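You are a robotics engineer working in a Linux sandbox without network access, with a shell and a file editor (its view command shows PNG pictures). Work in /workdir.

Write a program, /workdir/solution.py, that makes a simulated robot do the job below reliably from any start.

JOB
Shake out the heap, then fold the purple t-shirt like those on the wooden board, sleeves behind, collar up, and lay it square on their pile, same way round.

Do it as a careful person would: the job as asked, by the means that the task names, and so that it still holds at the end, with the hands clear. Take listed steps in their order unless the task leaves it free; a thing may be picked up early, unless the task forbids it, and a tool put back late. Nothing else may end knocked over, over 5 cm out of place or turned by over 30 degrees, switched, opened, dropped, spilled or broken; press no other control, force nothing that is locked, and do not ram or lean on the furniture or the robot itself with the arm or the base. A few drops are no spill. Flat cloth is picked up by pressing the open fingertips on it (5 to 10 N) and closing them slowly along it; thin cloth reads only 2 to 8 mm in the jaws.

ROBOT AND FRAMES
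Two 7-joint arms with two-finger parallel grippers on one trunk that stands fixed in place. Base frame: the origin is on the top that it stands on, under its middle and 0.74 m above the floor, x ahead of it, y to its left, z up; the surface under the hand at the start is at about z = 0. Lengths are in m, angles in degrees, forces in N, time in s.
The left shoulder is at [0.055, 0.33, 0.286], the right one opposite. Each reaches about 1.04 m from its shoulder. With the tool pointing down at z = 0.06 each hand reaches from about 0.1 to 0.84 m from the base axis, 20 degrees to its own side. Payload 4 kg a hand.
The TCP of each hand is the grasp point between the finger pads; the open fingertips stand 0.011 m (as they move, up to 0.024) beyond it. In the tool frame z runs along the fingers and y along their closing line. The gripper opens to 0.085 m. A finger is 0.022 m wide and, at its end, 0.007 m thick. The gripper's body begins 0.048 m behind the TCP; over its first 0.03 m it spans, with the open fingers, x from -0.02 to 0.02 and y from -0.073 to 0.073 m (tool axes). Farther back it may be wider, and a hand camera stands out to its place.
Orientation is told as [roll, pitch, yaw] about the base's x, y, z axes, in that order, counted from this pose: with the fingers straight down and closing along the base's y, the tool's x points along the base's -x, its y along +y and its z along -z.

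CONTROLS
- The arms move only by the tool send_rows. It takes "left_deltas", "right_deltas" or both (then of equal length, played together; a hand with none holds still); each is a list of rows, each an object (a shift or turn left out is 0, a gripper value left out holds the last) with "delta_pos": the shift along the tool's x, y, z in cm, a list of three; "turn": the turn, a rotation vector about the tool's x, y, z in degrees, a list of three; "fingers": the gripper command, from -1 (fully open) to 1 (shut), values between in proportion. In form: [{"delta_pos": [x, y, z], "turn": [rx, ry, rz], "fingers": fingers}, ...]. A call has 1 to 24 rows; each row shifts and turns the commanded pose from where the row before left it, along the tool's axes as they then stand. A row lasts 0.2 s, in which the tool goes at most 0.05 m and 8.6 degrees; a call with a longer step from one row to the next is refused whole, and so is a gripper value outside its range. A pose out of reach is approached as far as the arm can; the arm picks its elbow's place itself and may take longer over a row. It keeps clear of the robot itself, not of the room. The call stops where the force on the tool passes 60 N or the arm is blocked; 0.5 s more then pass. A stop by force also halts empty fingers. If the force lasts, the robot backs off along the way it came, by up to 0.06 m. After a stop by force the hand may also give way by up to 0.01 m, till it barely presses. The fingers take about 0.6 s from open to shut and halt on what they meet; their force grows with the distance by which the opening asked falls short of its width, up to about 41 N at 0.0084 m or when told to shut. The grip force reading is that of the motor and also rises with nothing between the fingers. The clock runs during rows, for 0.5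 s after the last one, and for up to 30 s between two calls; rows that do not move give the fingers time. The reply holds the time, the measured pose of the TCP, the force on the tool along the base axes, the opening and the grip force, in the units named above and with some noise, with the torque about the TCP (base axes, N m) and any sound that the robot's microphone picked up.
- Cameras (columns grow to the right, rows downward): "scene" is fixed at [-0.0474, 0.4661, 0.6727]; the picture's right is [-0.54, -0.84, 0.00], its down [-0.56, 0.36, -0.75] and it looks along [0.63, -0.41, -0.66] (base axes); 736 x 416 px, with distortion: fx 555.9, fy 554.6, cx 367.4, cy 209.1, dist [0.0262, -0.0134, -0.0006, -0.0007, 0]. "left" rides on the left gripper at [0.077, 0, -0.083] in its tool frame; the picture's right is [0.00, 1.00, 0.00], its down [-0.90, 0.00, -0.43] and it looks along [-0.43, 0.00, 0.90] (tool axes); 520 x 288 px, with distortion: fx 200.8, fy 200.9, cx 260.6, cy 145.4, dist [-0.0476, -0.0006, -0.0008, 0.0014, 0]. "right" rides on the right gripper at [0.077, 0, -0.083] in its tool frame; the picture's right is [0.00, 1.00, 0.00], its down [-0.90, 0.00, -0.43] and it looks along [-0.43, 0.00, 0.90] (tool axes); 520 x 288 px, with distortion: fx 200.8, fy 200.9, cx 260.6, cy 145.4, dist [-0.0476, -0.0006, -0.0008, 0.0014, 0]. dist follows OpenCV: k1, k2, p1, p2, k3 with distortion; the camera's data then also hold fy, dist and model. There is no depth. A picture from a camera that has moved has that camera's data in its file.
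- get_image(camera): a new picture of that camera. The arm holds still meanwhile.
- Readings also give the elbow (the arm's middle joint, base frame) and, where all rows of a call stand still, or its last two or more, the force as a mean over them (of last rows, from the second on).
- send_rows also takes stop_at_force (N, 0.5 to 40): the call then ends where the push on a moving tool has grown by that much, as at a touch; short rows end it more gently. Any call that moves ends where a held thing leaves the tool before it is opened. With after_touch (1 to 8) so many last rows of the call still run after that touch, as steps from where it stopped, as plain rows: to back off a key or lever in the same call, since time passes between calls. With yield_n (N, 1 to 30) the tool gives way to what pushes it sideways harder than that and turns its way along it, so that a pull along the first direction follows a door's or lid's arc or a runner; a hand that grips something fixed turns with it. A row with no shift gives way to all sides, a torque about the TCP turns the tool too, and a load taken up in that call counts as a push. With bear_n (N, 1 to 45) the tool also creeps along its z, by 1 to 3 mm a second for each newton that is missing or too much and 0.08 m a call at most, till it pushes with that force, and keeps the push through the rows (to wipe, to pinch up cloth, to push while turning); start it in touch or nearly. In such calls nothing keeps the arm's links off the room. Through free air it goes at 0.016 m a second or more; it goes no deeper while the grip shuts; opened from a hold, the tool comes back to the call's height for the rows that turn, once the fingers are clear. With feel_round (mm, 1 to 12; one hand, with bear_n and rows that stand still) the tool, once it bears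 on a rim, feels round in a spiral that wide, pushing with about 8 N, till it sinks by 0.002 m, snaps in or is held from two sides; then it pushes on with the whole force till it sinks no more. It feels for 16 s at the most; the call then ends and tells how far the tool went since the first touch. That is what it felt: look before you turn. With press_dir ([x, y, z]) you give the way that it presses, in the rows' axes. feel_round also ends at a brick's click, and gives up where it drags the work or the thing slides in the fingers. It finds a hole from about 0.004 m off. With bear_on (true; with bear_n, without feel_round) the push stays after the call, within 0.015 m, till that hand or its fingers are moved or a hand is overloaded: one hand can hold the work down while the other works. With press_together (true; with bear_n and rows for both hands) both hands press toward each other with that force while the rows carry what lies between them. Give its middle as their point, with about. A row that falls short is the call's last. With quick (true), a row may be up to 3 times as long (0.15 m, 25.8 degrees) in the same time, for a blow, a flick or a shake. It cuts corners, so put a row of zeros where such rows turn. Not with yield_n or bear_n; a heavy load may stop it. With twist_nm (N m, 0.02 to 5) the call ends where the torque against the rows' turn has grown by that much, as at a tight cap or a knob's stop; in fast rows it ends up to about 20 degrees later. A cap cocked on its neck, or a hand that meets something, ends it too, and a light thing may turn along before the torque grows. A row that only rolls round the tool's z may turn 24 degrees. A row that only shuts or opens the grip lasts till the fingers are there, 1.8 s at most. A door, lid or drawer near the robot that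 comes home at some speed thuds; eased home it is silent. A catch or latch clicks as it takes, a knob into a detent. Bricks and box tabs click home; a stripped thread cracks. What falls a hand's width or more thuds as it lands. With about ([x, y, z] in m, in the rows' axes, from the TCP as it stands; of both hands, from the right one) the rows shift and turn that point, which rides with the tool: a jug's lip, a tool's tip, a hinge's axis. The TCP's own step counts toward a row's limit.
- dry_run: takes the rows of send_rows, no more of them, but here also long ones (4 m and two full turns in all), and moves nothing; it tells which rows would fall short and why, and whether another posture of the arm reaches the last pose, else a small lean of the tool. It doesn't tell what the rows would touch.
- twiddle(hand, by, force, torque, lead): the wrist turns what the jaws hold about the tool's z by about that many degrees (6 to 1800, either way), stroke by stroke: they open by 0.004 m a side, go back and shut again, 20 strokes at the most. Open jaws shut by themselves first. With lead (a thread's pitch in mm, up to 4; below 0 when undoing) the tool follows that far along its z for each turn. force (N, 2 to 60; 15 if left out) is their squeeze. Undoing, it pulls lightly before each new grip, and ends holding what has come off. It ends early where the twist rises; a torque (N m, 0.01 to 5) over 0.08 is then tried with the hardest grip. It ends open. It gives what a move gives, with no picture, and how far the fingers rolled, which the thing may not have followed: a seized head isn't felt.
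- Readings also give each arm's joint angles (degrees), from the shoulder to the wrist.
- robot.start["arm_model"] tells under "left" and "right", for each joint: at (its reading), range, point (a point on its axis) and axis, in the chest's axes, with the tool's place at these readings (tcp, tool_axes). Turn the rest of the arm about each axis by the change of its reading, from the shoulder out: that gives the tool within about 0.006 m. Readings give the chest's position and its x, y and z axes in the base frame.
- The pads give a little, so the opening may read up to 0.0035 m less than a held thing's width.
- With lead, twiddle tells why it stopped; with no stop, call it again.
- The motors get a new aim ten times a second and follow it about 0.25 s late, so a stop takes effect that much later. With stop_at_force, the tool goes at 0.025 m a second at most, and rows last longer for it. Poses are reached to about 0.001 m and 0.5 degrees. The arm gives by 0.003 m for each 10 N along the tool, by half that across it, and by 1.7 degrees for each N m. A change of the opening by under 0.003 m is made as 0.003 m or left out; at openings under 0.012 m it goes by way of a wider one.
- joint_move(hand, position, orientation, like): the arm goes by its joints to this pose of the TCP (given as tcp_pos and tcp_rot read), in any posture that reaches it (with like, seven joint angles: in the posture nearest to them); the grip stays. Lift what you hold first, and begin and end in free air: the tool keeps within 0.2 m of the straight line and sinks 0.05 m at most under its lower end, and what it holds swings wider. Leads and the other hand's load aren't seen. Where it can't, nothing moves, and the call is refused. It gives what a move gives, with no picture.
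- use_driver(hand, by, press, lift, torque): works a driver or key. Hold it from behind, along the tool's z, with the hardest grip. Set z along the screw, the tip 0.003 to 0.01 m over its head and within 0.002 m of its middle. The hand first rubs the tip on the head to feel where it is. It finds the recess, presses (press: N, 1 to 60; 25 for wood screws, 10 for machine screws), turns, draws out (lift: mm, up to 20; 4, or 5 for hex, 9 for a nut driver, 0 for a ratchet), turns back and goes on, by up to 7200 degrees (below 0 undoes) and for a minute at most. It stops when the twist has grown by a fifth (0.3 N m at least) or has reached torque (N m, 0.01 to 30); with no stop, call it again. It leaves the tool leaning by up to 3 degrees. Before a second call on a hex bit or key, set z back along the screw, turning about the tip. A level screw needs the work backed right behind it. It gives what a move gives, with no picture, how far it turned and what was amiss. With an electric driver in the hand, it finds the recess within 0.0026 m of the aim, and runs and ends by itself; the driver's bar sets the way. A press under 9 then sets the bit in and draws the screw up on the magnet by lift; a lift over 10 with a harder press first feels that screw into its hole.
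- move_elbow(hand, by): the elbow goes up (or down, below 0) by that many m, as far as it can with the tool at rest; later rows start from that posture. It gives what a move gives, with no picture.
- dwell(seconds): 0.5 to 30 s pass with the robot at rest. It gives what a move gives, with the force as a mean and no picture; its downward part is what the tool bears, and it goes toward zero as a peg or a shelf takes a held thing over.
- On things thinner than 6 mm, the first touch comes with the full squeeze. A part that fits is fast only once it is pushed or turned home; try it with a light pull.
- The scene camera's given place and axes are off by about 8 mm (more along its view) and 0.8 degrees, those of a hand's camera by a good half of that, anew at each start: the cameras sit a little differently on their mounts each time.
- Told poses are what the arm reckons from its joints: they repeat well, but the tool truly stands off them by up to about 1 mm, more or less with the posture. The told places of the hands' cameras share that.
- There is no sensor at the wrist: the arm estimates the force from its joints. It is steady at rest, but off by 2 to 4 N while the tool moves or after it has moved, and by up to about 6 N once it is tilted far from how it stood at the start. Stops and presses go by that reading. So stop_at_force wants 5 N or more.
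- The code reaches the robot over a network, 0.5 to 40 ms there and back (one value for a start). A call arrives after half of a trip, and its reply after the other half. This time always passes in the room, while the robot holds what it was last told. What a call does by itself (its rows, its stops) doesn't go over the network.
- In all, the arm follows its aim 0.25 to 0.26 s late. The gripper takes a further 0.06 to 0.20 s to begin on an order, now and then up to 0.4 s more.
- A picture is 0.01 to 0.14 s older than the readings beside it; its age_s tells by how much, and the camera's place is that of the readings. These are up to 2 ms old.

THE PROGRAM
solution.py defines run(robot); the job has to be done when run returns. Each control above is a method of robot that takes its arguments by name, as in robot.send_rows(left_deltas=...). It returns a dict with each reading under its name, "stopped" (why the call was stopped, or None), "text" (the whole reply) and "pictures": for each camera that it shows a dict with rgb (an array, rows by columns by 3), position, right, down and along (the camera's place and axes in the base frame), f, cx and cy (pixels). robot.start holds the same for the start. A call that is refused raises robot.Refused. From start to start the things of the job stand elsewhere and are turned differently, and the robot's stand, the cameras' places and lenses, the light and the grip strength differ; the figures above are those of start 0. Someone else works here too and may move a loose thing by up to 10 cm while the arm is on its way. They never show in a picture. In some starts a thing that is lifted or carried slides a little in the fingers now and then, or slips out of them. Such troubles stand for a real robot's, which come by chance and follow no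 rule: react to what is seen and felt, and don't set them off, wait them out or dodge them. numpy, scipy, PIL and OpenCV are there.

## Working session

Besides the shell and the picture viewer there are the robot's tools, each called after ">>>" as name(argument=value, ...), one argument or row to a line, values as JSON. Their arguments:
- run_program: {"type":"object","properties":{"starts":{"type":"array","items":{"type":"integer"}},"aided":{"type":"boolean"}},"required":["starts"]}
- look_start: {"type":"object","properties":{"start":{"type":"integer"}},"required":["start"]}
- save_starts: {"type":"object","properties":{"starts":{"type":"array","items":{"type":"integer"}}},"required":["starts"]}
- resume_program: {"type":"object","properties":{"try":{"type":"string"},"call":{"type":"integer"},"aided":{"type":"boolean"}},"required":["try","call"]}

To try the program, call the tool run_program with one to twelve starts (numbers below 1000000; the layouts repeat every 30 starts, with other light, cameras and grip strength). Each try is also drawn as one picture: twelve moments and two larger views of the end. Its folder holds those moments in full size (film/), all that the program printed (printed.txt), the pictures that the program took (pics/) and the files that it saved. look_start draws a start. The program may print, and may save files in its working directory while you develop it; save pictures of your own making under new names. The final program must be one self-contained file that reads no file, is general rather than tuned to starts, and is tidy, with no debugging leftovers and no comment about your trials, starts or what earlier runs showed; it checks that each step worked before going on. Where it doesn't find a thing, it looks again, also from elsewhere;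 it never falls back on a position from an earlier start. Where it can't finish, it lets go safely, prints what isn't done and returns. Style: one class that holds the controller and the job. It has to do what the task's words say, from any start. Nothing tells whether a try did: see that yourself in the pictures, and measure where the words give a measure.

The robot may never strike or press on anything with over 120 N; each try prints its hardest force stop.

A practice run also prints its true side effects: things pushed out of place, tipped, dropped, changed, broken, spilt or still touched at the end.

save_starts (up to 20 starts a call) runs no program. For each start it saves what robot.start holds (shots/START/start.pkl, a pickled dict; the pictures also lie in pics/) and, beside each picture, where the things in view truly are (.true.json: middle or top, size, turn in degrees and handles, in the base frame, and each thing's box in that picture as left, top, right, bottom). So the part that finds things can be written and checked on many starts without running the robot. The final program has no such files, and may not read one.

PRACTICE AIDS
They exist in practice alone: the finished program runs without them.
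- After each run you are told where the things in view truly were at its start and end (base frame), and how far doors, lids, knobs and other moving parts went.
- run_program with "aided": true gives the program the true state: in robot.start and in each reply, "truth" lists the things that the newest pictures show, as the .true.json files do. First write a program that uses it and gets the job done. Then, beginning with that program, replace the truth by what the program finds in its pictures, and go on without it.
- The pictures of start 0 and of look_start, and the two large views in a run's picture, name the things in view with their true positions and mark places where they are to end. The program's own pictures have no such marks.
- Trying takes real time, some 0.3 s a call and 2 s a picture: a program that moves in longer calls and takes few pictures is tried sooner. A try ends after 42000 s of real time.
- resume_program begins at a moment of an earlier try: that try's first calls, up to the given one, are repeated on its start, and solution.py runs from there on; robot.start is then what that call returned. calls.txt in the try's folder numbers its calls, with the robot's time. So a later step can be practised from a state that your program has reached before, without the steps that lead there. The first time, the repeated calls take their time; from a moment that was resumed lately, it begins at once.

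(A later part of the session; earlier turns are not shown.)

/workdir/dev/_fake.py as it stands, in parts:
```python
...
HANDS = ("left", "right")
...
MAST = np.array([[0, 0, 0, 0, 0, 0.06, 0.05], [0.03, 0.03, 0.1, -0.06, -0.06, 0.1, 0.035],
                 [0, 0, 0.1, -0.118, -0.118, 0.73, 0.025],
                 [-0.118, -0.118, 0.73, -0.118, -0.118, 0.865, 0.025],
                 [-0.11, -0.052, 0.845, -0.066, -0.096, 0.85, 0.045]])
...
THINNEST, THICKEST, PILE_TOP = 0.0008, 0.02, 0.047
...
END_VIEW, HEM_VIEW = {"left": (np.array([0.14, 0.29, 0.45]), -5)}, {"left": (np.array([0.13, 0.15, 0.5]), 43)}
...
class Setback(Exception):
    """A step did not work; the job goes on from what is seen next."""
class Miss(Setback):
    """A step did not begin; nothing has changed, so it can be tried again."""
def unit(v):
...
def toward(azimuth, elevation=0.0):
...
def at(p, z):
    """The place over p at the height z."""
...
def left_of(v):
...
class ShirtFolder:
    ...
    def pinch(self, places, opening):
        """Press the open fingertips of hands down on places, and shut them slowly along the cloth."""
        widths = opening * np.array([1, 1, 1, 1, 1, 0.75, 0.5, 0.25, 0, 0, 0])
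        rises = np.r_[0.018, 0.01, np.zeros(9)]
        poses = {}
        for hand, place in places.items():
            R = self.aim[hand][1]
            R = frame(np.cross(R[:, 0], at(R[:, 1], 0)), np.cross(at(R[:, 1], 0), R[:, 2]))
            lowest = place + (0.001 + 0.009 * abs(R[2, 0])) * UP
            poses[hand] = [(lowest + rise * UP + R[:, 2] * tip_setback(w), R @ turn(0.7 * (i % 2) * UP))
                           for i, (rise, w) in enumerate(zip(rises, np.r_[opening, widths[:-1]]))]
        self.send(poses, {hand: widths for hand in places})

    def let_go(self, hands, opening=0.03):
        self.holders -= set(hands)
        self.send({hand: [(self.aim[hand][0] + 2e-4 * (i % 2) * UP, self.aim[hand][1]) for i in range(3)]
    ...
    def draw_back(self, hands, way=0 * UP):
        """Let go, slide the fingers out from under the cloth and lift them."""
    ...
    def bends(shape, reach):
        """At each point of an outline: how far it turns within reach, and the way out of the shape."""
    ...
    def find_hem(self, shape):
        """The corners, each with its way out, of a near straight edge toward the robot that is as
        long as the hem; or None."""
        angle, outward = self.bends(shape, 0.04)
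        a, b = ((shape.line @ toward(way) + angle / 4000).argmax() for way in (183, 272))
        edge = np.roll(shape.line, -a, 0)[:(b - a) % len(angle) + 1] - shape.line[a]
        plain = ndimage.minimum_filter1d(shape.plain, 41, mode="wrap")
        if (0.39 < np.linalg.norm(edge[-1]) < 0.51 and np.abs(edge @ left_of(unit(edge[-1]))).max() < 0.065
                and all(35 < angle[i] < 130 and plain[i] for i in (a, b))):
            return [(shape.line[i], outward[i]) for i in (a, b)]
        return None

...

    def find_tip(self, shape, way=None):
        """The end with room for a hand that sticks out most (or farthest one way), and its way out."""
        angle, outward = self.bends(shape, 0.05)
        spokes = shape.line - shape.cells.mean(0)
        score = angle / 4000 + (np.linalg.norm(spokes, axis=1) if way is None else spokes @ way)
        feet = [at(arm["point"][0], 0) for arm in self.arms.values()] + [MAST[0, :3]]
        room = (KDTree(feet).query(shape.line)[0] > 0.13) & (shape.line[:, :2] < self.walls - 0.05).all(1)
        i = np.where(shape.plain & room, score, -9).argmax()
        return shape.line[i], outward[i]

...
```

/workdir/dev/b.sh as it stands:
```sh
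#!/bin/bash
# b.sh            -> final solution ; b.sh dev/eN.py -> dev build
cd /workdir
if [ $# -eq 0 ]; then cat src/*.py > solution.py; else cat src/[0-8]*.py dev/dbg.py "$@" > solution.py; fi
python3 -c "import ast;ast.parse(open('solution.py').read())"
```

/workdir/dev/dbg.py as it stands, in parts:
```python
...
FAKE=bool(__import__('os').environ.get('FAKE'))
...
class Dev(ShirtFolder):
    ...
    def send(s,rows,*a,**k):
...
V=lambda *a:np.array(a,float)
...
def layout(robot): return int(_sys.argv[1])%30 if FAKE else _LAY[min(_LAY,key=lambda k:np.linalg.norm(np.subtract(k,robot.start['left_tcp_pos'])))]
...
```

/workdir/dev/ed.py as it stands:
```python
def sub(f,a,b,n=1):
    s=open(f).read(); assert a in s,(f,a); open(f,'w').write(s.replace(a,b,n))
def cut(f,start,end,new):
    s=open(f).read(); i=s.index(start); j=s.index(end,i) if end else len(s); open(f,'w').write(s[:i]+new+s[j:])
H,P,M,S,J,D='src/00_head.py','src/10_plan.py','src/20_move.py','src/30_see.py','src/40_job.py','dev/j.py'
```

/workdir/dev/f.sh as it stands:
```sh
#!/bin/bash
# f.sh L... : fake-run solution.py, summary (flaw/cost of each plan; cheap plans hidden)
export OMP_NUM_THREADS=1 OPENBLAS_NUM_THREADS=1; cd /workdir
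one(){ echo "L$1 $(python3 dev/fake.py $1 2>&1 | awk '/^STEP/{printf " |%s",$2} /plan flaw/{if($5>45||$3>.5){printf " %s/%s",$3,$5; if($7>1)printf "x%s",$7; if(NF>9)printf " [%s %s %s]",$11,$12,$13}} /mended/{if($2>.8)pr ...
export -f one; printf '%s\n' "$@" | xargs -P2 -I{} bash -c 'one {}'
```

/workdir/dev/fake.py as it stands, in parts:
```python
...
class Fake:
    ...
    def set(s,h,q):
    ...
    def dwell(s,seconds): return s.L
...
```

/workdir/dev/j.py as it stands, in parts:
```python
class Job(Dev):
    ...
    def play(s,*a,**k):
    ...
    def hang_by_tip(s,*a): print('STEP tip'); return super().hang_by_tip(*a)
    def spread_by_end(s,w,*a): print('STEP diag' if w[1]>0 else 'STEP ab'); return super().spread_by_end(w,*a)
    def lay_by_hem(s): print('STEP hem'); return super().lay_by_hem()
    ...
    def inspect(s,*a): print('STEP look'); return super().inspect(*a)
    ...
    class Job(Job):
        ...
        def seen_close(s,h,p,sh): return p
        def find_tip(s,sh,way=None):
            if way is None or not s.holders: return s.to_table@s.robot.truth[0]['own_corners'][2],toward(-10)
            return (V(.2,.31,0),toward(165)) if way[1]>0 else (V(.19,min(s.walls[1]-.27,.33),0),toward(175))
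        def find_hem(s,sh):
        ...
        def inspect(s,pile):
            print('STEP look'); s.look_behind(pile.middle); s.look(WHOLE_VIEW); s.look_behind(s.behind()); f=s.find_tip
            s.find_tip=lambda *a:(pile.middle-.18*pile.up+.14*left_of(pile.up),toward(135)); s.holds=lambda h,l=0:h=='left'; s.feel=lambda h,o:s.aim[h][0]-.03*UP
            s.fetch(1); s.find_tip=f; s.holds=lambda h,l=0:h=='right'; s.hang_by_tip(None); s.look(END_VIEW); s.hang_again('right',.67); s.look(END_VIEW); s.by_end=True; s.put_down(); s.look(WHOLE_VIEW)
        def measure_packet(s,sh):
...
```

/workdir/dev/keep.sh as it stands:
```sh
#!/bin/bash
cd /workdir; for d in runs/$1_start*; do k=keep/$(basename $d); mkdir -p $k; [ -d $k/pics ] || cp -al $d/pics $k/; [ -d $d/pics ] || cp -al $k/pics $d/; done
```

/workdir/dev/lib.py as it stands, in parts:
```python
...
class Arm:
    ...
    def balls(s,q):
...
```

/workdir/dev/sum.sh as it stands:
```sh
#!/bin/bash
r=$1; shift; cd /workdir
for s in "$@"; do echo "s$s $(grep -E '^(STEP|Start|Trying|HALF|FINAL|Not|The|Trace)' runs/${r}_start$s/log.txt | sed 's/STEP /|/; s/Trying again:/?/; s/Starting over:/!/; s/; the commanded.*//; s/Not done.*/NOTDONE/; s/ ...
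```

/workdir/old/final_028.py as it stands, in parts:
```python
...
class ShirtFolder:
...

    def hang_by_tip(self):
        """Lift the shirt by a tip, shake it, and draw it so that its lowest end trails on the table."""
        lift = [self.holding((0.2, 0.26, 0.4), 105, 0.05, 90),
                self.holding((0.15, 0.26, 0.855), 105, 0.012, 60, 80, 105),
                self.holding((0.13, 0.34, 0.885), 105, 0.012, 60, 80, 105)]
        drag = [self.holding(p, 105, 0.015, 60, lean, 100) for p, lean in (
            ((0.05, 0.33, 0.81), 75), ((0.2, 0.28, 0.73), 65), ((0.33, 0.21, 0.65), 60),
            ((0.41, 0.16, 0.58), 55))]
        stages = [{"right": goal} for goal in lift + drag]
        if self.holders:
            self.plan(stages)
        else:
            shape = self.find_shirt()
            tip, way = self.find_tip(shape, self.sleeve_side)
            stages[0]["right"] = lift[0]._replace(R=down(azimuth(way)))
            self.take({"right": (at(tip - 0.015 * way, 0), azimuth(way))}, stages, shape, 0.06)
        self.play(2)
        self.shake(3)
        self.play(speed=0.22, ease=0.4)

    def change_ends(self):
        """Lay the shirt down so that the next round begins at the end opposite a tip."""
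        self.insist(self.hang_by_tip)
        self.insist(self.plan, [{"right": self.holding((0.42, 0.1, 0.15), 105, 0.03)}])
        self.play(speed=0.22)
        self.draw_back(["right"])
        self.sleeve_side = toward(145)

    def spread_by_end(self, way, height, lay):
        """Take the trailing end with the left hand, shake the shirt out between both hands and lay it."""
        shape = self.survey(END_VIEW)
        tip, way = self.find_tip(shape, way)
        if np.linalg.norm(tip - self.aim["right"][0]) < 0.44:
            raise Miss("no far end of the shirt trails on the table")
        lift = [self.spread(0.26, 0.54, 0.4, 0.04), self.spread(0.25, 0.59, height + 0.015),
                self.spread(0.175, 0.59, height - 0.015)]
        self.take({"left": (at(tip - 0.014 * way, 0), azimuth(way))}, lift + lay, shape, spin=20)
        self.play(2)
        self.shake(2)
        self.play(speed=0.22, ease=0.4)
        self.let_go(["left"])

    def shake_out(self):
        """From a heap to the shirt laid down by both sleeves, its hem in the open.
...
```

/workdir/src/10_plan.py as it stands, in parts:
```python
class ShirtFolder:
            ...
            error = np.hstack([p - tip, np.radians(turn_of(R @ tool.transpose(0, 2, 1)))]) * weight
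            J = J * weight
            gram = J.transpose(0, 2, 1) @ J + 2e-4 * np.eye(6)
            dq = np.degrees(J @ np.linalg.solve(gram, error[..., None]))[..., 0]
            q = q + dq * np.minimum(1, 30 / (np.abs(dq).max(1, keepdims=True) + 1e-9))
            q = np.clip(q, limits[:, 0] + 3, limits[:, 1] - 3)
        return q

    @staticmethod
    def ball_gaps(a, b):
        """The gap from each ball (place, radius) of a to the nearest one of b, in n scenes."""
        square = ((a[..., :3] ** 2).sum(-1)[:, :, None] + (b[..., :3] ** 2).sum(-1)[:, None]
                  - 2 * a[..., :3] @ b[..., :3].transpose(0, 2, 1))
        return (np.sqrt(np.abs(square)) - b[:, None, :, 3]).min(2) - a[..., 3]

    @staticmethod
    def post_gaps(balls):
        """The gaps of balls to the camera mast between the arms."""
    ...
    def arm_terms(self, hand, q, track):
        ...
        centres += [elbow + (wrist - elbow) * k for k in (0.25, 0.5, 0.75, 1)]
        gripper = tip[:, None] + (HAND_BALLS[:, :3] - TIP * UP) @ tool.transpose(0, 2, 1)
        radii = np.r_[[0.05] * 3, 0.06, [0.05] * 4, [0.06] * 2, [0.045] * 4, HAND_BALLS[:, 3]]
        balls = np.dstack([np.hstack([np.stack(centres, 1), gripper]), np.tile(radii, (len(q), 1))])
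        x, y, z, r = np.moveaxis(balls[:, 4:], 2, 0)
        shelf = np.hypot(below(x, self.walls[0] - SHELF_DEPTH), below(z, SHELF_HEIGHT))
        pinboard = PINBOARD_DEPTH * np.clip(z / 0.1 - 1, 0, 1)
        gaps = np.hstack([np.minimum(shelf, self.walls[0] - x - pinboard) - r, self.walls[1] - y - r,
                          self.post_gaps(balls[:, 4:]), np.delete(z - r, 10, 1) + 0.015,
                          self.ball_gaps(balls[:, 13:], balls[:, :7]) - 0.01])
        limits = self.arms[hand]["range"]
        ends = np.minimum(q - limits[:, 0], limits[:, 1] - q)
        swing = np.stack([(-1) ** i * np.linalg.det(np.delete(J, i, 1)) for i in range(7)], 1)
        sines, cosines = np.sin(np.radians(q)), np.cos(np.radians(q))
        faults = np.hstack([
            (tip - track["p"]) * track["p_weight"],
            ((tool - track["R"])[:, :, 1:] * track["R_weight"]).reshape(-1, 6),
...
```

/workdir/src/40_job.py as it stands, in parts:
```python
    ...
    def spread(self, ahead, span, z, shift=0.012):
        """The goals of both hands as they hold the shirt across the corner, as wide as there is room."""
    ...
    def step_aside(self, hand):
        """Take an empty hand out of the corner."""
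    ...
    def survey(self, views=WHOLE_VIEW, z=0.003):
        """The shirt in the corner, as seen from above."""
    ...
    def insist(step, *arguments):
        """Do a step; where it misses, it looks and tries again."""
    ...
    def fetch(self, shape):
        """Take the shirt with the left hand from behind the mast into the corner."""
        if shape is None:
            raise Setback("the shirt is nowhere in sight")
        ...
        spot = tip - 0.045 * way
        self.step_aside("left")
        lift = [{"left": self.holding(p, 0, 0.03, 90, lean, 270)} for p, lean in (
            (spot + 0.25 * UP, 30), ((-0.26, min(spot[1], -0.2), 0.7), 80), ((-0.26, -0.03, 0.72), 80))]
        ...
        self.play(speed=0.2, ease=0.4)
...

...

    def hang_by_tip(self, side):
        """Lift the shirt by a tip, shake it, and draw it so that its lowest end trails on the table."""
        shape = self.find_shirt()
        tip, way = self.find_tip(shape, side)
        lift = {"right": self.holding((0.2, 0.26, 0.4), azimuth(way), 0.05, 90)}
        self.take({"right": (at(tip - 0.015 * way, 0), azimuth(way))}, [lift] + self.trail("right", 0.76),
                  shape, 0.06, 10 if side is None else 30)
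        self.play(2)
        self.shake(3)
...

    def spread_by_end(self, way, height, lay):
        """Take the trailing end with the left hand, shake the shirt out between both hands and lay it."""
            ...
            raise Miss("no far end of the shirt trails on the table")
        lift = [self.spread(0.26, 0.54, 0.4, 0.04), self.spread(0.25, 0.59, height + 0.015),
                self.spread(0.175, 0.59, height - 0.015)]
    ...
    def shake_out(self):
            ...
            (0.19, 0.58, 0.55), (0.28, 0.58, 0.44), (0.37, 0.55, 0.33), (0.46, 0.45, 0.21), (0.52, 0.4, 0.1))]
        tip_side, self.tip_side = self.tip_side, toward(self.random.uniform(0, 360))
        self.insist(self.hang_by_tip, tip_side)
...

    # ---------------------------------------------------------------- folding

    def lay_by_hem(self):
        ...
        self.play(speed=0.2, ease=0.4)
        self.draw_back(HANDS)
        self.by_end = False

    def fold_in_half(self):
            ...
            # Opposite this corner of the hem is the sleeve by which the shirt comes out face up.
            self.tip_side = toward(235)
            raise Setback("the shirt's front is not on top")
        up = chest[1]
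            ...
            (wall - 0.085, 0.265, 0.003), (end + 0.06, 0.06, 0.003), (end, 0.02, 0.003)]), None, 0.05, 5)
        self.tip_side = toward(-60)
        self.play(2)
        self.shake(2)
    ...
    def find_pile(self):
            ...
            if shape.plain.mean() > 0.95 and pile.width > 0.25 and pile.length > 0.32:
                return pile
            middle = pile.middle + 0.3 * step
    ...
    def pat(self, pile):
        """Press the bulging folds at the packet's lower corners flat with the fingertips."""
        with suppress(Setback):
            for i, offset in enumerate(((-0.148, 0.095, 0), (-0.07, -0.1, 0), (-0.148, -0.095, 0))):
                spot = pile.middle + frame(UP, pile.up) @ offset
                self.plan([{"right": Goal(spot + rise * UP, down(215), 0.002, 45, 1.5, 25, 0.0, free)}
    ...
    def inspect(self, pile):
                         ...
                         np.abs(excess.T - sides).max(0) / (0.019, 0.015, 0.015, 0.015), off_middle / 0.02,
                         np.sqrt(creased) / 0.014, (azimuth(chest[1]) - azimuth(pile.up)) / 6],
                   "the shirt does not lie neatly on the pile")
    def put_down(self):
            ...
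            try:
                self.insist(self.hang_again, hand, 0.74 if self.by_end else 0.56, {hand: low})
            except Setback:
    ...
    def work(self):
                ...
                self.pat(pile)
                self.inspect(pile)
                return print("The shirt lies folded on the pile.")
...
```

View /workdir/pics/t.png

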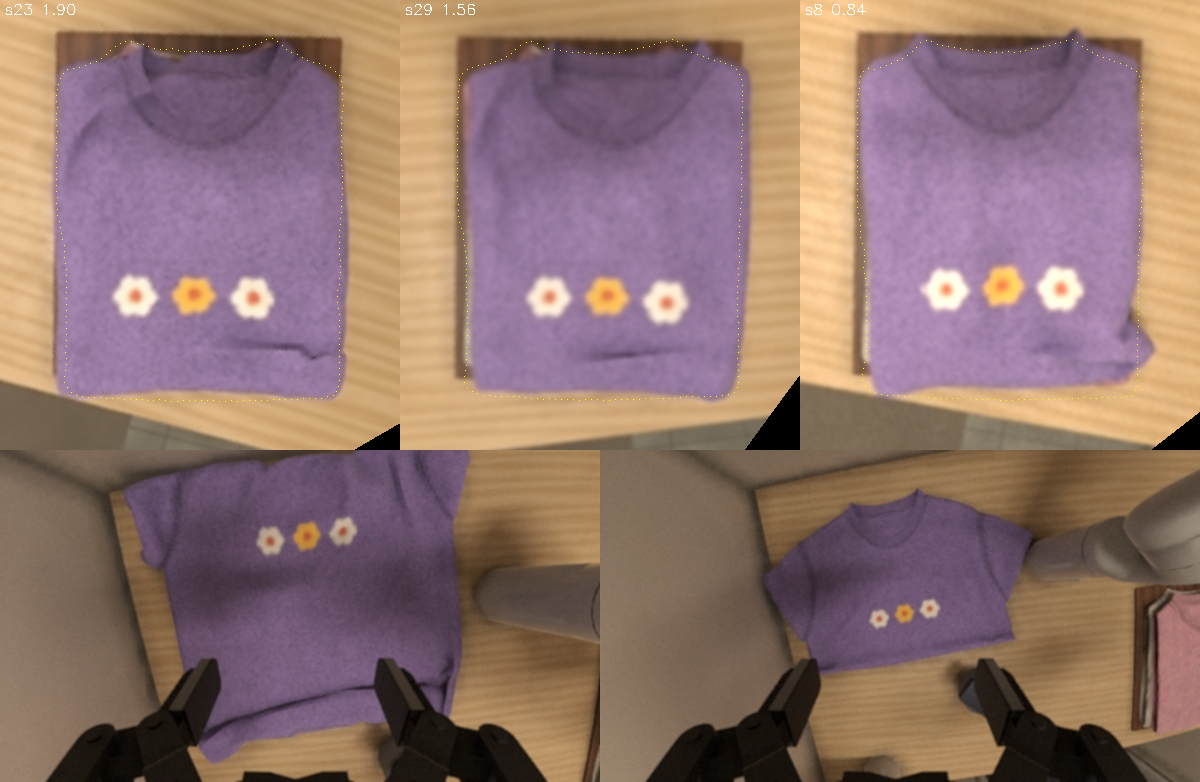

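```bash
cd /workdir && python3 - <<'E'
exec(open('dev/ed.py').read())
# hem test
cut(S,"        edge = np.roll(shape.line, -a, 0)[:(b - a) % len(angle) + 1] - shape.line[a]","            return [(shape.line[i], outward[i]) for i in (a, b)]",
'''        between = (a + np.arange((b - a) % len(angle) + 1)) % len(angle)
        edge = shape.line[between] - shape.line[a]
        dents = edge @ left_of(unit(edge[-1]))
        plain = ndimage.minimum_filter1d(shape.plain, 41, mode="wrap")
        if (0.39 < np.linalg.norm(edge[-1]) < 0.51 and -0.065 < dents.min() and dents.max() < 0.03
                and angle[between].min() > -46 and all(35 < angle[i] < 130 and plain[i] for i in (a, b))):
''')
cut(S,"    def find_tip(self, shape, way=None):","    @staticmethod\n    def measure_packet",
'''    def find_tip(self, shape, way=None, apart=0.0):
        """The end that sticks out most (or farthest one way), and its way out. It has room for a hand,
        and is at least so far apart from the right one."""
        angle, outward = self.bends(shape, 0.05)
        spokes = shape.line - shape.cells.mean(0)
        score = angle / 4000 + (np.linalg.norm(spokes, axis=1) if way is None else spokes @ way)
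        feet = [at(arm["point"][0], 0) for arm in self.arms.values()] + [MAST[0, :3]]
        fit = (KDTree(feet).query(shape.line)[0] > 0.13) & (shape.line[:, :2] < self.walls - 0.05).all(1)
        fit &= shape.plain & (np.linalg.norm(shape.line - self.aim["right"][0], axis=1) > apart)
        if not fit.any():
            raise Miss("no end of the shirt lies free")
        i = np.where(fit, score, -np.inf).argmax()
        return shape.line[i], outward[i]

''')
sub(M,'''        self.send(poses, {hand: widths for hand in places})
''','''        self.send(poses, {hand: widths for hand in places})
        if any(self.reading[hand + "_grip_width"] > THICKEST / 2 for hand in places):
            self.reading = self.robot.dwell(seconds=0.7)
''')
sub(J,"    def hang_by_tip(self, side):","    def hang_by_tip(self):")
sub(J,"tip, way = self.find_tip(shape, side)","tip, way = self.find_tip(shape, self.tip_side)")
sub(J,"10 if side is None else 30","10 if self.tip_side is None else 30")
cut(J,"    def spread_by_end(self, way, height, lay):","        lift = [self.spread(0.26, 0.54",
'''    def spread_by_end(self, side, apart, height, lay):
        """Take a trailing end with the left hand, shake the shirt out between both hands and lay it."""
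        shape = self.survey(END_VIEW)
        tip, way = self.find_tip(shape, toward(side), apart)
''')
cut(J,"        tip_side, self.tip_side = self.tip_side, toward(self.random.uniform(0, 360))","    # ---------------------------------------------------------------- folding",
'''        try:
            self.insist(self.hang_by_tip)
        finally:
            self.tip_side = toward(self.random.uniform(0, 360))
        try:
            self.spread_by_end(155, 0.44, 0.64, by_corner)
        except Miss as miss:
            print("Drawing the shirt lower:", miss)
            self.insist(self.hang_again, "right", 0.67)
            self.insist(self.spread_by_end, 155, 0.36, 0.64, by_corner)
        for tries_left in (2, 1, 0):
            self.insist(self.spread_by_end, 190, 0.41, 0.66, by_sleeves)
            if self.find_hem(self.survey(HEM_VIEW)):
                break
            if not tries_left:
                raise Setback("the hem does not lie open")
            self.insist(self.spread_by_end, 170, 0.2, 0.64, by_corner)
        self.let_go(["right"])
        self.tip_side = toward(-20)

''')
sub(J,'''        self.draw_back(HANDS)
        self.by_end = False
''','''        self.draw_back(HANDS)
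        self.tip_side, self.by_end = toward(-60), False
''')
sub(J,'''            self.tip_side = toward(235)
            raise''','''            self.tip_side, self.by_end = toward(235), True
            self.insist(self.hang_by_tip)
            raise''')
sub(J,'''        self.tip_side = toward(-60)
        self.play(2)''','''        self.play(2)''')
sub(J,"np.sqrt(creased) / 0.014","np.sqrt(creased) / 0.025")
sub(J,"0.74 if self.by_end else 0.56","0.72 if self.by_end else 0.47")
sub(P,"self.post_gaps(balls[:, 4:]), np.delete","self.post_gaps(balls[:, 4:]) - 0.012 * (track[\"floor\"] > 0),\n                          np.delete")
sub(D,"print('STEP diag' if w[1]>0 else 'STEP ab')","print('STEP diag' if w<180 else 'STEP ab')")
sub(D,"def find_tip(s,sh,way=None):","def find_tip(s,sh,way=None,apart=0):")
sub(D,"s.hang_by_tip(None)","s.hang_by_tip()")
E
sed -n '/gaps = np.hstack(\[np.minimum(shelf/,+4p' src/10_plan.py; python3 dev/rounds.py 033 8 230 620
```

```text
        gaps = np.hstack([np.minimum(shelf, self.walls[0] - x - pinboard) - r, self.walls[1] - y - r,
                          self.post_gaps(balls[:, 4:]) - 0.012 * (track["floor"] > 0),
                          np.delete(z - r, 10, 1) + 0.015,
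                          self.ball_gaps(balls[:, 13:], balls[:, :7]) - 0.01])
        limits = self.arms[hand]["range"]
```

View /workdir/pics/t.png

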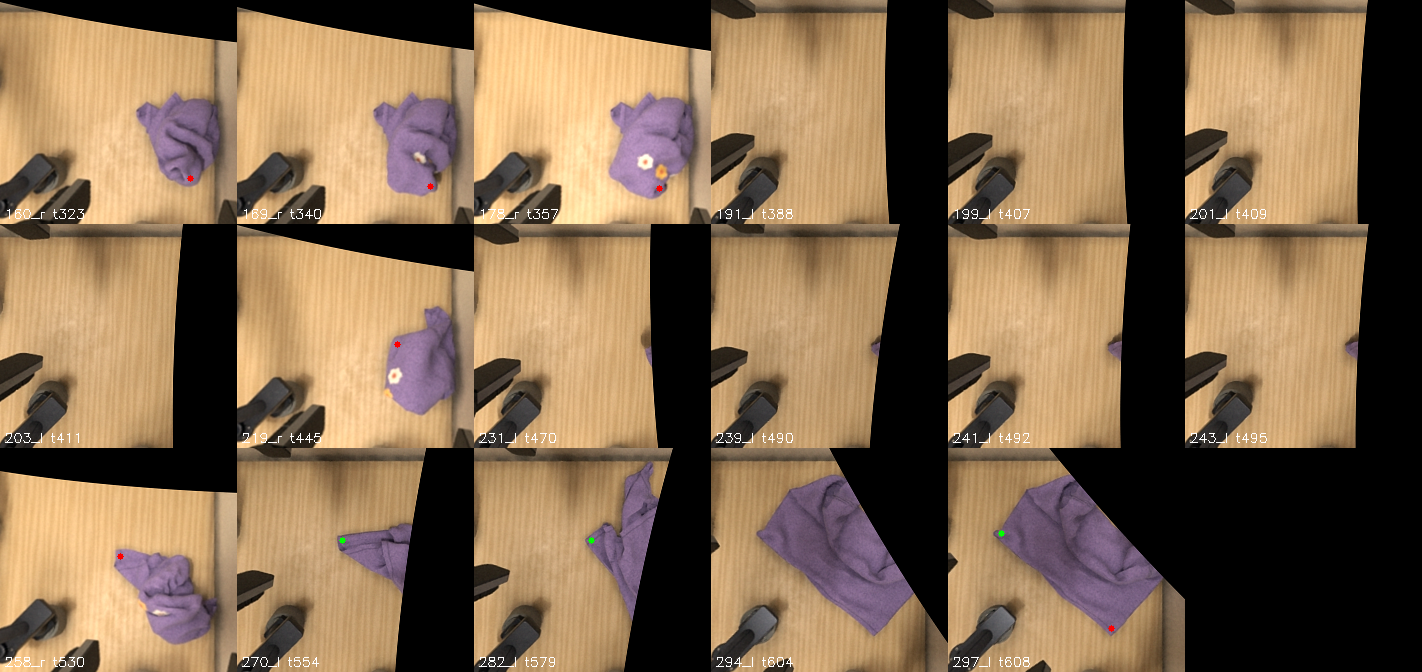

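```bash
cd /workdir && python3 - <<'E'
exec(open('dev/ed.py').read())
sub(D,"            return (V(.2,.31,0),toward(165))","            if apart==.2: return at(s.spread(.195+np.clip(0.7*(s.walls.sum()-.98),0,.04),.46,0)['left'].p,0),toward(183)\n            return (V(.2,.31,0),toward(165))")
E
cat > dev/e25.py <<'E'


FORCE={21:'F',3:'F',8:'F',29:'F',26:'H',5:'H',13:'H',27:'M',10:'M',20:'M',2:'L',24:'L'}
class Job(Job):
    def forced(s,k):
        if not hasattr(s,'todo'): s.todo=set(FORCE.get(layout(s.robot),''))
        if k in s.todo: s.todo.discard(k); print('STEP FORCED'+k); return True
    def lee(s,c): return 999 if s.forced('M' if 'half' in c else 'F') else 1
    def shake_out(s):
        if s.reading['time_s']>450: raise TimeoutError
        super().shake_out()
    def fold_in_half(s):
        if s.forced('L'): raise Setback('forced')
        super().fold_in_half()
        if not s.todo and not FAKE: raise TimeoutError
    def find_hem(s,sh): return None if s.forced('H') else super().find_hem(sh)
def exp(robot):
    try: Job(robot).work()
    except TimeoutError: print('Not done: time')
E
dev/b.sh dev/j.py dev/e25.py && time dev/f.sh 26 13 5 3 21 8
```

```text
L26  |tip |diag 0.48/75 |ab 0.30/94 |FORCEDH |diag 0.46/109 |ab 0.18/90 |hem 0.54/290x3 |turn 0.42/138 |carry 0.47/616x2 |pat 0.33/50 |look |fetch 0.18/102 |down |again47 |tip |again67 |down |again72
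L13  |tip |diag 0.40/59 |ab 0.21/67 |FORCEDH |diag 0.43/119 |ab 0.25/68 |hem 0.51/353 |turn 0.49/168 |carry 0.49/620x3 |pat |look |fetch 0.40/68x2 |down |again47 0.62/52x4 |tip |again67 |down |again72
L3  |tip 0.15/64 |diag 0.40/57 |ab 0.21/70 |hem 0.55/313 |turn 0.49/209 |carry 1.15/49x14 [11/12 RR0:4.0 RR2:-4.0] Trying again: there is no room for a move |carry 0.67/791x4 |pat |look |fetch 0.41/111 |down |again47 |tip 0.58/13 |again67 |down |again72
L5  |tip |diag 0.41/62 |ab 0.18/59 |FORCEDH |diag 0.44/130 |ab 0.27/82 |hem 0.77/441x8 [14/64 Rlim3:4.4 RR4:2.7] |turn 0.21/71 |carry 0.71/750x6 NOTE twisted 102 m0.87 |pat |look |fetch 0.17/78 |down |again47 |tip |again67 |down |again72
L21  |tip 0.54/13 |diag 0.41/63 |ab 0.18/53 |hem 0.55/243 |turn 0.18/63 |carry 0.65/655x7 |pat 0.39/71x3 |look |fetch |down |again47 |tip 0.53/16 |again67 |down |again72
L8  |tip |diag 0.46/73 |ab 0.18/70 |hem 0.43/229x3 |turn 0.58/181x2 |carry 0.40/501 |pat |look |fetch 0.20/75 |down |again47 |tip |again67 |down |again72
real	3m57.884s
user	7m9.290s
sys	0m4.106s
```

```bash
cd /workdir && export OMP_NUM_THREADS=1 && (V=1 timeout 100 python3 -u dev/fake.py 3 2>&1 | sed -n '/STEP carry/,/TAKE/p' | cut -c1-200 | head -24); grep -B3 -A8 "STEP carry" runs/033_start3/log.txt | grep -v "pic\|TRUE" | cut -c1-200 | head -9
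```

```text
STEP carry
  plan flaw 1.15 cost 49 tries 14 in 5.3s knot 11/12 RR0:4.0 RR2:-4.0 Rnat0:-0.8 Rlim5:0.8
Trying again: there is no room for a move
STEP carry
  plan flaw 0.11 cost 19 tries 1 in 0.6s 
      [ 43  20  -1 105   4  43  91 125  -6 -48  86  -7  78   1]
#52 t120.7 rt31 send l[0.276 0.289 0.201] q[43, 20, -1, 105, 4, 43, 91] Fz0.0 w0.0851 r[ 0.01  -0.468  0.455] q[124, -6, -49, 86, -7, 78, 1] Fz0.0 w0.0851  
PILE [-0.026 -0.558  0.047] -1.0 0.35 0.28
  plan flaw 0.12 cost 6 tries 1 in 0.6s 
      [ 64   4   0  84   4  75 -10 111  -9 -27  86  -6  77   5]
#53 t123.4 rt32 send l[0.224 0.153 0.426] q[65, 3, 1, 84, 4, 75, -10] Fz0.0 w0.0851 r[-0.095 -0.259  0.485] q[111, -9, -28, 86, -6, 77, 5] Fz0.0 w0.0851  
  plan flaw 0.18 cost 5 tries 1 in 0.6s 
      [ 56  -2   9  90   8  77  -9  71 -21  19 104  13  81 -17]
#54 t125.9 rt33 send l[0.193 0.303 0.423] q[56, -2, 9, 90, 8, 77, -9] Fz0.0 w0.0851 r[0.319 0.07  0.419] q[72, -21, 19, 104, 13, 81, -17] Fz0.0 w0.0851  
TAKE {'left': ([0.116, 0.287, 0.0], 0), 'right': ([0.343, 0.287, 0.0], 0)}
#69 t158.9 rt3758 send l[0.119 0.359 0.044] q[40, 32, 5, 125, 10, 28, 91] Fz-0.3 w0.0248 r[ 0.121 -0.052  0.039] q[45, 45, -35, 130, 11, 36, -35] Fz-2.1 w0.0248  
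#70 t160.2 rt3787 send l[0.104 0.36  0.115] q[39, 21, 3, 124, 9, 40, 93] Fz-1.7 w0.0248 r[ 0.105 -0.053  0.109] q[42, 35, -43, 126, 4, 49, -34] Fz-0.9 w0.0248  
STEP carry
  plan flaw 0.33 cost 18 tries 4 in 2.2s 
#71 t166.3 rt3794 send l[0.287 0.288 0.208] q[43, 19, -1, 105, 4, 41, 91] Fz1.1 w0.0248 r[ 0.013 -0.463  0.453] q[87, -23, -58, 88, -30, 84, 26] Fz-1.1 w0.0851  
PILE [-0.029 -0.561  0.047] 0.0 0.3579796714168758 0.28594877453365164
  plan flaw 0.14 cost 8 tries 1 in 0.6s 
#73 t170.1 rt3800 send l[0.224 0.154 0.427] q[62, 3, -2, 84, 3, 75, -9] Fz1.9 w0.0851 r[-0.048 -0.209  0.542] q[82, -28, -29, 89, -19, 79, 32] Fz-2.5 w0.0851  
--
```

```bash
cd /workdir && python3 - <<'E'
exec(open('dev/ed.py').read())
sub(J,'''        self.step_aside("left")
        return pile''','''        return pile''')
sub(J,'''        with suppress(Setback):
            for i, offset''','''        with suppress(Setback):
            self.insist(self.step_aside, "left")
            for i, offset''')
sub(J,"                self.inspect(pile)","                self.insist(self.inspect, pile)")
sub(J,"if self.find_hem(self.survey(HEM_VIEW)):","if self.find_hem(self.insist(self.survey, HEM_VIEW)):")
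f='dev/e25.py'
sub(f,"FORCE={21:'F',3:'F',8:'F',29:'F',26:'H',5:'H',13:'H',27:'M',10:'M',20:'M',2:'L',24:'L'}","FORCE={25:'F',3:'F',9:'F',22:'F',23:'H',7:'H',27:'M',10:'M',28:'L',24:'L',15:'W',18:'W'}")
sub(f,"        if s.forced('L')","        if s.forced('W'): s.tip_side=toward(60); raise Setback('forced')\n        if s.forced('L')")
sub(f,">450",">480")
E
dev/b.sh dev/j.py dev/e25.py && cp -r src old/src_ctx13b; dev/f.sh 15 9
```

```text
L9  |tip 0.18/47 |diag 0.37/52 |ab 0.23/79 |hem 0.52/257 |turn 0.42/153x4 |carry 0.62/669 |pat 0.30/50 |look |fetch 0.18/95 |down |again47 |tip |again67 |down |again72
L15  |tip |diag 0.47/65 |ab 0.27/80 |hem 0.61/399x2 |FORCEDW Starting over: forced |down |again47 0.20/47 |tip |diag 0.41/77 |ab 0.18/63 |hem 0.55/243 |turn 0.28/102 |carry 0.72/672x6 |pat 0.36/71 |look |fetch 0.17/78 |down |again47 |tip |again67 |down |again72
```

>>> run_program(
  starts=[3,7,9,10,15,18,22,23,24,25,27,28],
  aided=true,
)

```text
start 3: the program ran to its end; ended at 534 s after 238 calls; force stops 0; side effects: none; picture: runs/034_start3/film.png
truly, at the start (base frame, m): daisy t-shirt middle [0.251, 0.071, 0.044], its own corners (two of the hem, then the upper outer ends) [[0.213, -0.015, 0.004], [0.239, 0.09, 0.002], [0.325, -0.061, 0.012], [0.165, 0.04, 0.001]], the middle of its top edge [0.332, 0.153, 0.004], 12% lying open
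truly, at the end (base frame, m): daisy t-shirt middle [0.394, -0.183, 0.029], its own corners (two of the hem, then the upper outer ends) [[0.285, -0.236, 0.038], [0.372, -0.381, 0.041], [0.406, -0.039, 0.037], [0.38, -0.097, 0.001]], the middle of its top edge [0.45, -0.027, 0.009], 22% lying open

start 7: the program ran to its end; ended at 203 s after 96 calls; force stops 0; side effects: none; picture: runs/034_start7/film.png
truly, at the start (base frame, m): daisy t-shirt middle [0.311, 0.276, 0.044], its own corners (two of the hem, then the upper outer ends) [[0.252, 0.202, 0.004], [0.304, 0.297, 0.002], [0.349, 0.129, 0.012], [0.22, 0.267, 0.001]], the middle of its top edge [0.41, 0.334, 0.004], 12% lying open
truly, at the end (base frame, m): daisy t-shirt middle [0.379, 0.049, 0.007], its own corners (two of the hem, then the upper outer ends) [[0.644, 0.141, 0.009], [0.316, -0.195, 0.002], [0.244, -0.188, 0.001], [0.616, 0.196, 0.004]], the middle of its top edge [0.499, -0.095, 0.002], 50% lying open

start 9: the program ran to its end; ended at 529 s after 229 calls; force stops 0; side effects: none; picture: runs/034_start9/film.png
truly, at the start (base frame, m): daisy t-shirt middle [0.271, 0.124, 0.044], its own corners (two of the hem, then the upper outer ends) [[0.215, 0.048, 0.004], [0.264, 0.145, 0.002], [0.314, -0.021, 0.012], [0.181, 0.112, 0.001]], the middle of its top edge [0.368, 0.186, 0.004], 12% lying open
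truly, at the end (base frame, m): daisy t-shirt middle [0.292, -0.018, 0.007], its own corners (two of the hem, then the upper outer ends) [[0.56, 0.064, 0.002], [0.21, -0.246, 0.002], [0.146, -0.254, 0.001], [0.524, 0.102, 0.002]], the middle of its top edge [0.418, -0.153, 0.002], 51% lying open

start 10: the program ran to its end; ended at 380 s after 173 calls; force stops 0; side effects: none; picture: runs/034_start10/film.png
truly, at the start (base frame, m): daisy t-shirt middle [0.418, 0.151, 0.044], its own corners (two of the hem, then the upper outer ends) [[0.361, 0.076, 0.004], [0.411, 0.172, 0.002], [0.459, 0.005, 0.012], [0.328, 0.141, 0.001]], the middle of its top edge [0.516, 0.211, 0.004], 12% lying open
truly, at the end (base frame, m): daisy t-shirt middle [0.353, -0.013, 0.008], its own corners (two of the hem, then the upper outer ends) [[0.586, 0.088, 0.008], [0.299, -0.215, 0.001], [0.199, -0.202, 0.001], [0.563, 0.117, 0.008]], the middle of its top edge [0.479, -0.149, 0.002], 49% lying open

start 15: the program ran to its end; ended at 374 s after 175 calls; force stops 0; side effects: none; picture: runs/034_start15/film.png
truly, at the start (base frame, m): daisy t-shirt middle [0.338, 0.131, 0.044], its own corners (two of the hem, then the upper outer ends) [[0.288, 0.052, 0.004], [0.33, 0.151, 0.002], [0.391, -0.011, 0.012], [0.249, 0.113, 0.001]], the middle of its top edge [0.431, 0.199, 0.004], 12% lying open
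truly, at the end (base frame, m): daisy t-shirt middle [0.353, -0.008, 0.007], its own corners (two of the hem, then the upper outer ends) [[0.628, 0.078, 0.002], [0.289, -0.249, 0.006], [0.217, -0.251, 0.003], [0.6, 0.14, 0.001]], the middle of its top edge [0.474, -0.145, 0.002], 51% lying open

start 18: the program ran to its end; ended at 519 s after 229 calls; force stops 0; side effects: none; picture: runs/034_start18/film.png
truly, at the start (base frame, m): daisy t-shirt middle [0.356, 0.185, 0.044], its own corners (two of the hem, then the upper outer ends) [[0.298, 0.111, 0.004], [0.349, 0.206, 0.002], [0.396, 0.039, 0.012], [0.266, 0.176, 0.001]], the middle of its top edge [0.455, 0.245, 0.004], 12% lying open
truly, at the end (base frame, m): daisy t-shirt middle [0.379, 0.052, 0.008], its own corners (two of the hem, then the upper outer ends) [[0.61, 0.133, 0.002], [0.281, -0.176, 0.002], [0.249, -0.156, 0.01], [0.601, 0.213, 0.001]], the middle of its top edge [0.503, -0.082, 0.002], 49% lying open

start 22: the program ran to its end; ended at 492 s after 205 calls; force stops 0; side effects: none; picture: runs/034_start22/film.png
truly, at the start (base frame, m): daisy t-shirt middle [0.287, 0.204, 0.044], its own corners (two of the hem, then the upper outer ends) [[0.238, 0.123, 0.004], [0.278, 0.224, 0.002], [0.343, 0.063, 0.012], [0.198, 0.184, 0.001]], the middle of its top edge [0.379, 0.274, 0.004], 12% lying open
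truly, at the end (base frame, m): daisy t-shirt middle [0.322, -0.036, 0.007], its own corners (two of the hem, then the upper outer ends) [[0.591, 0.038, 0.002], [0.248, -0.286, 0.008], [0.19, -0.265, 0.002], [0.569, 0.1, 0.001]], the middle of its top edge [0.449, -0.172, 0.002], 50% lying open

start 23: the program ran to its end; ended at 589 s after 262 calls; force stops 0; side effects: daisy tee is still touched; picture: runs/034_start23/film.png
truly, at the start (base frame, m): daisy t-shirt middle [0.263, 0.078, 0.044], its own corners (two of the hem, then the upper outer ends) [[0.211, 0.0, 0.004], [0.255, 0.099, 0.002], [0.313, -0.065, 0.012], [0.173, 0.062, 0.001]], the middle of its top edge [0.357, 0.145, 0.004], 12% lying open
truly, at the end (base frame, m): daisy t-shirt middle [0.267, -0.056, 0.008], its own corners (two of the hem, then the upper outer ends) [[0.531, 0.047, 0.002], [0.219, -0.314, 0.002], [0.14, -0.282, 0.001], [0.511, 0.061, 0.029]], the middle of its top edge [0.394, -0.195, 0.002], 50% lying open

start 24: the program ran to its end; ended at 326 s after 143 calls; force stops 0; side effects: none; picture: runs/034_start24/film.png
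truly, at the start (base frame, m): daisy t-shirt middle [0.305, 0.214, 0.044], its own corners (two of the hem, then the upper outer ends) [[0.234, 0.153, 0.004], [0.303, 0.236, 0.002], [0.316, 0.063, 0.012], [0.215, 0.223, 0.001]], the middle of its top edge [0.414, 0.253, 0.004], 12% lying open
truly, at the end (base frame, m): daisy t-shirt middle [0.355, -0.009, 0.007], its own corners (two of the hem, then the upper outer ends) [[0.631, 0.055, 0.011], [0.278, -0.278, 0.006], [0.219, -0.254, 0.005], [0.594, 0.15, 0.001]], the middle of its top edge [0.483, -0.14, 0.002], 51% lying open

start 25: the program ran to its end; ended at 497 s after 212 calls; force stops 0; side effects: none; picture: runs/034_start25/film.png
truly, at the start (base frame, m): daisy t-shirt middle [0.448, 0.289, 0.044], its own corners (two of the hem, then the upper outer ends) [[0.377, 0.228, 0.004], [0.446, 0.311, 0.002], [0.458, 0.138, 0.012], [0.358, 0.298, 0.001]], the middle of its top edge [0.557, 0.328, 0.004], 12% lying open
truly, at the end (base frame, m): daisy t-shirt middle [0.371, -0.234, 0.055], its own corners (two of the hem, then the upper outer ends) [[0.375, -0.176, 0.005], [0.405, -0.237, 0.093], [0.33, -0.212, 0.006], [0.43, -0.221, 0.001]], the middle of its top edge [0.364, -0.241, 0.006], 9% lying open; folded pink top middle [-0.234, -0.133, 0.037], turned -139.0 degrees

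start 27: the program ran to its end; ended at 386 s after 172 calls; force stops 0; side effects: none; picture: runs/034_start27/film.png
truly, at the start (base frame, m): daisy t-shirt middle [0.422, 0.202, 0.044], its own corners (two of the hem, then the upper outer ends) [[0.362, 0.13, 0.004], [0.416, 0.223, 0.002], [0.457, 0.055, 0.012], [0.331, 0.196, 0.001]], the middle of its top edge [0.523, 0.258, 0.004], 12% lying open
truly, at the end (base frame, m): daisy t-shirt middle [0.364, 0.051, 0.007], its own corners (two of the hem, then the upper outer ends) [[0.618, 0.14, 0.002], [0.316, -0.177, 0.002], [0.23, -0.19, 0.001], [0.602, 0.211, 0.001]], the middle of its top edge [0.493, -0.084, 0.002], 51% lying open

start 28: the program ran to its end; ended at 570 s after 257 calls; force stops 0; side effects: none; picture: runs/034_start28/film.png
truly, at the start (base frame, m): daisy t-shirt middle [0.273, 0.047, 0.044], its own corners (two of the hem, then the upper outer ends) [[0.229, -0.036, 0.004], [0.263, 0.066, 0.002], [0.337, -0.09, 0.012], [0.185, 0.022, 0.001]], the middle of its top edge [0.359, 0.123, 0.004], 12% lying open
truly, at the end (base frame, m): daisy t-shirt middle [0.37, -0.165, 0.035], its own corners (two of the hem, then the upper outer ends) [[0.277, -0.292, 0.002], [0.279, -0.219, 0.001], [0.372, -0.039, 0.001], [0.441, -0.252, 0.001]], the middle of its top edge [0.445, -0.086, 0.001], 18% lying open
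```

```bash
cd /workdir; dev/keep.sh 034; S="3 7 9 10 15 18 22 23 24 25 27 28"; dev/sum.sh 034 $S; grep -H "leant" runs/034_start*/log.txt | cut -c1-60,200-500; python3 dev/hang2.py 034 $S | sed 's/tip#1[234]\[[^|]*| diag[^|]*| ab[^|]*/../'
```

```text
s3 |tip |diag |ab |hem |turn |carry ? there is no room for a move |carry HALF [ 0.41 0.35 -0.34 -0.37] |pat |look FINAL [ 0.35 -0. -0.18 0.52 0.1 0.34 0.6 0.39 0.25 0.26 -0.05 0. 0.26] |FORCEDF ! the shirt does not lie neatly on the pile |down |tip |fetch |down |again47 |diag |ab |diag |ab |diag |ab ! the hem does not lie open |down |again72 NOTDONE 
s7 |tip |diag |ab |FORCEDH |diag |ab |hem |turn NOTDONE 
s9 |tip |diag |ab |hem |turn |carry HALF [ 0.3 0.08 -0.07 -0.18] |pat |look FINAL [ 0.4 -0.33 -0.22 0.35 -0.26 0.13 0.29 0.42 0.23 0.36 0.31 0. 0.12] |FORCEDF ! the shirt does not lie neatly on the pile |down |tip |fetch |down |again47 |diag |ab |diag |ab |hem |turn NOTDONE 
s10 |tip |diag |ab |hem |turn |carry HALF [-0.01 -0.36 0.29 0.34] |FORCEDM ! the half fold is not neat |down |tip |diag |ab |diag |ab |hem |turn NOTDONE 
s15 |tip |diag |ab |hem |FORCEDW ! forced |down |tip |diag |ab ! a move was cut short: stopped in row 11 (left hand): the held thing left the tool |down |again72 |tip |diag |ab |hem |turn NOTDONE 
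s18 |tip |diag |ab |hem |FORCEDW ! forced |down |tip |diag |ab |diag |ab |diag |ab ! a move was cut short: stopped in row 13 (left hand): the held thing left the tool |down |again72 |tip |diag |ab |hem |turn NOTDONE 
s22 |tip |diag |ab |hem |turn |carry ? there is no room for a move |carry HALF [ 0.14 0.58 -0.21 0.15] |pat |look FINAL [ 0.21 -0.11 0.1 0.14 -0.22 0.24 0.29 0.75 0.39 0.51 0.38 0. 0.3 ] |FORCEDF ! the shirt does not lie neatly on the pile |down |tip |fetch |down |again47 |diag |ab |hem |turn NOTDONE 
s23 |tip |diag |ab |FORCEDH |diag |ab |diag ? the shirt is not where it was seen |diag ? the shirt is not where it was seen |diag ! the shirt is not where it was seen |down |again72 |tip |diag |ab |diag |ab |diag |ab ! the hem does not lie open |down |again72 |tip |diag |ab |hem |turn NOTDONE 
s24 |tip |diag |ab |hem |FORCEDL ! forced |down |tip |diag |again67 |diag |ab |hem |turn NOTDONE 
s25 |tip |diag |ab |hem |turn |carry HALF [ 0.08 0. 0.64 -0.49] ! a move was cut short: out of reach |down |again47 |tip |diag |ab |hem |turn |carry HALF [-1.16 0.13 -0.26 0.1 ] ! the half fold is not neat |down |tip |diag |ab ! a move was cut short: stopped in row 11 (right hand): the held thing left the tool |down |again72 NOTDONE 
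s27 |tip |diag |ab |hem |turn |carry HALF [-0.18 -0.37 -0.22 -0.44] |FORCEDM ! the half fold is not neat |down |tip |diag |ab |diag |ab |hem |turn NOTDONE 
s28 |tip |diag |ab |hem |FORCEDL ! forced |down |tip |diag |again67 |diag |ab |diag |ab |diag |ab ! the hem does not lie open |down |again72 |tip |diag |ab |hem |turn |tip ! the shirt's front is not on top |down |again72 NOTDONE 
runs/034_start25/log.txt:#81 t193.2 rt4411 send l[-0.183  0.t hand out of reach, approached as far as the arm can: row 4 (row 4: the arm would meet the robot's body; short by 0.013 m and 1.0 degrees) the head leant on something, up to 11 N
runs/034_start25/log.txt:#82 t195.6 rt4514 send l[-0.181  0.
s3 tip#15[A-2] 71 49 1 61 26 | diag#27[H0-3] 0 38 1 50 31 | ab#39[B-2] 54 51 1 1 19 | again#130[A-18] 38 48 49 28 40 | diag#159[N-2] 26 2 14 32 1 | ab#171[A-17] 17 2 32 30 40 | diag#185[B-11] 22 4 49 12 23 | ab#197[A-8] 21 3 12 46 14 | diag#211[B-12] 26 4 34 14 12 | ab#223[B-7] 21 3 21 13 12 | again#233[] 28 1 54 63 60
s7 ..| diag#50[H0-2] 1 39 1 49 24 | ab#62[B-3] 46 45 1 1 19
s9 ..| again#127[A-19] 30 43 48 32 32 | diag#156[H1-11] 23 38 2 28 28 | ab#168[H1-10] 37 7 1 59 35 | diag#182[H0-7] 1 33 2 45 35 | ab#194[B-2] 53 49 2 1 20
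s10 ..
     tip#90[A-2] 72 51 3 57 24 | diag#101[H0-3] 1 40 5 14 22 | ab#113[H1-4] 31 16 5 54 26 | diag#127[H0-3] 2 21 5 48 26 | ab#139[B-2] 46 50 5 1 14
s15 ..
     tip#72[H0-2] -1 45 70 40 58 | diag#83[A-4] 2 43 27 26 2 | again#98[B-14] -1 45 71 40 58 
     tip#118[A-1] 79 56 -1 69 34 | diag#129[H0-1] 1 37 0 49 33 | ab#141[B-1] 43 50 0 1 18
s18 ..
     tip#72[H0-4] 0 47 68 34 54 | diag#83[A-3] 0 20 8 6 6 | ab#95[N-8] 0 40 17 15 2 | diag#109[A-5] 0 31 13 35 32 | ab#122[N-11] 0 26 19 26 9 | diag#136[A-8] -1 35 1 37 31 | again#151[N-5] 12 47 68 38 54 
     tip#171[A-2] 75 51 2 69 35 | diag#182[H0-2] 1 36 2 51 35 | ab#194[B-2] 54 50 2 1 20
s22 ..| again#129[A-18] 29 43 46 29 30 | diag#158[H0-2] 0 36 2 51 36 | ab#170[B-2] 53 50 2 1 20
s23 ..| diag#50[H0-2] 1 39 1 47 22 | ab#62[B-2] 15 10 1 4 6 | again#84[H1-5] 77 55 -1 66 31 
     tip#102[H0-3] -1 44 78 51 67 | diag#113[A-2] 2 39 1 47 34 | ab#125[N-7] 1 42 36 22 3 | diag#139[A-6] 1 35 0 44 30 | ab#151[N-9] 1 19 28 26 18 | diag#165[N-5] 2 16 41 21 4 | ab#177[A-2] 2 22 0 34 30 | again#187[] 1 39 73 47 63 
     tip#205[A-2] 80 56 0 70 35 | diag#216[H0-2] 1 39 0 52 34 | ab#228[B-2] 54 54 0 1 18
s24 ..
     tip#72[A-2] 62 39 1 58 29 | again#86[H0-2] 62 39 1 58 30 | diag#97[H0-2] 0 33 4 48 33 | ab#109[B-1] 42 41 4 3 21
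s25 ..| again#86[] 6 35 46 16 12 
     tip#105[A-6] 71 48 2 67 36 | diag#116[H0-2] 1 16 2 51 35 | ab#128[B-2] 52 47 3 1 19 
     tip#181[A-4] 72 52 0 58 24 | diag#192[H0-2] 1 41 2 38 26 | again#207[H1-1] 30 13 40 51 47
s27 ..
     tip#89[A-2] 71 50 -2 58 25 | diag#100[H0-3] 0 39 0 17 25 | ab#112[H1-2] 35 20 0 50 29 | diag#126[H0-2] 1 17 0 49 30 | ab#138[B-1] 50 48 0 2 16
s28 ..
     tip#72[A-4] 60 38 11 55 29 | again#80[] 62 39 12 57 30 | diag#91[H0-8] 12 34 13 34 31 | ab#103[B-1] 28 23 14 1 22 | diag#117[H0-10] 7 34 14 41 33 | ab#129[B-1] 44 11 14 1 22 | diag#144[H0-2] 1 33 15 45 12 | ab#156[B-1] 45 8 13 0 16 | again#167[] 66 41 12 62 34 
     tip#185[B-2] 55 77 67 -1 32 | diag#196[H1-1] 38 1 52 0 33 | ab#208[A-2] 51 53 1 0 18 
     tip#245[H0-3] 2 35 67 40 55 | again#252[] 2 37 67 41 56
```

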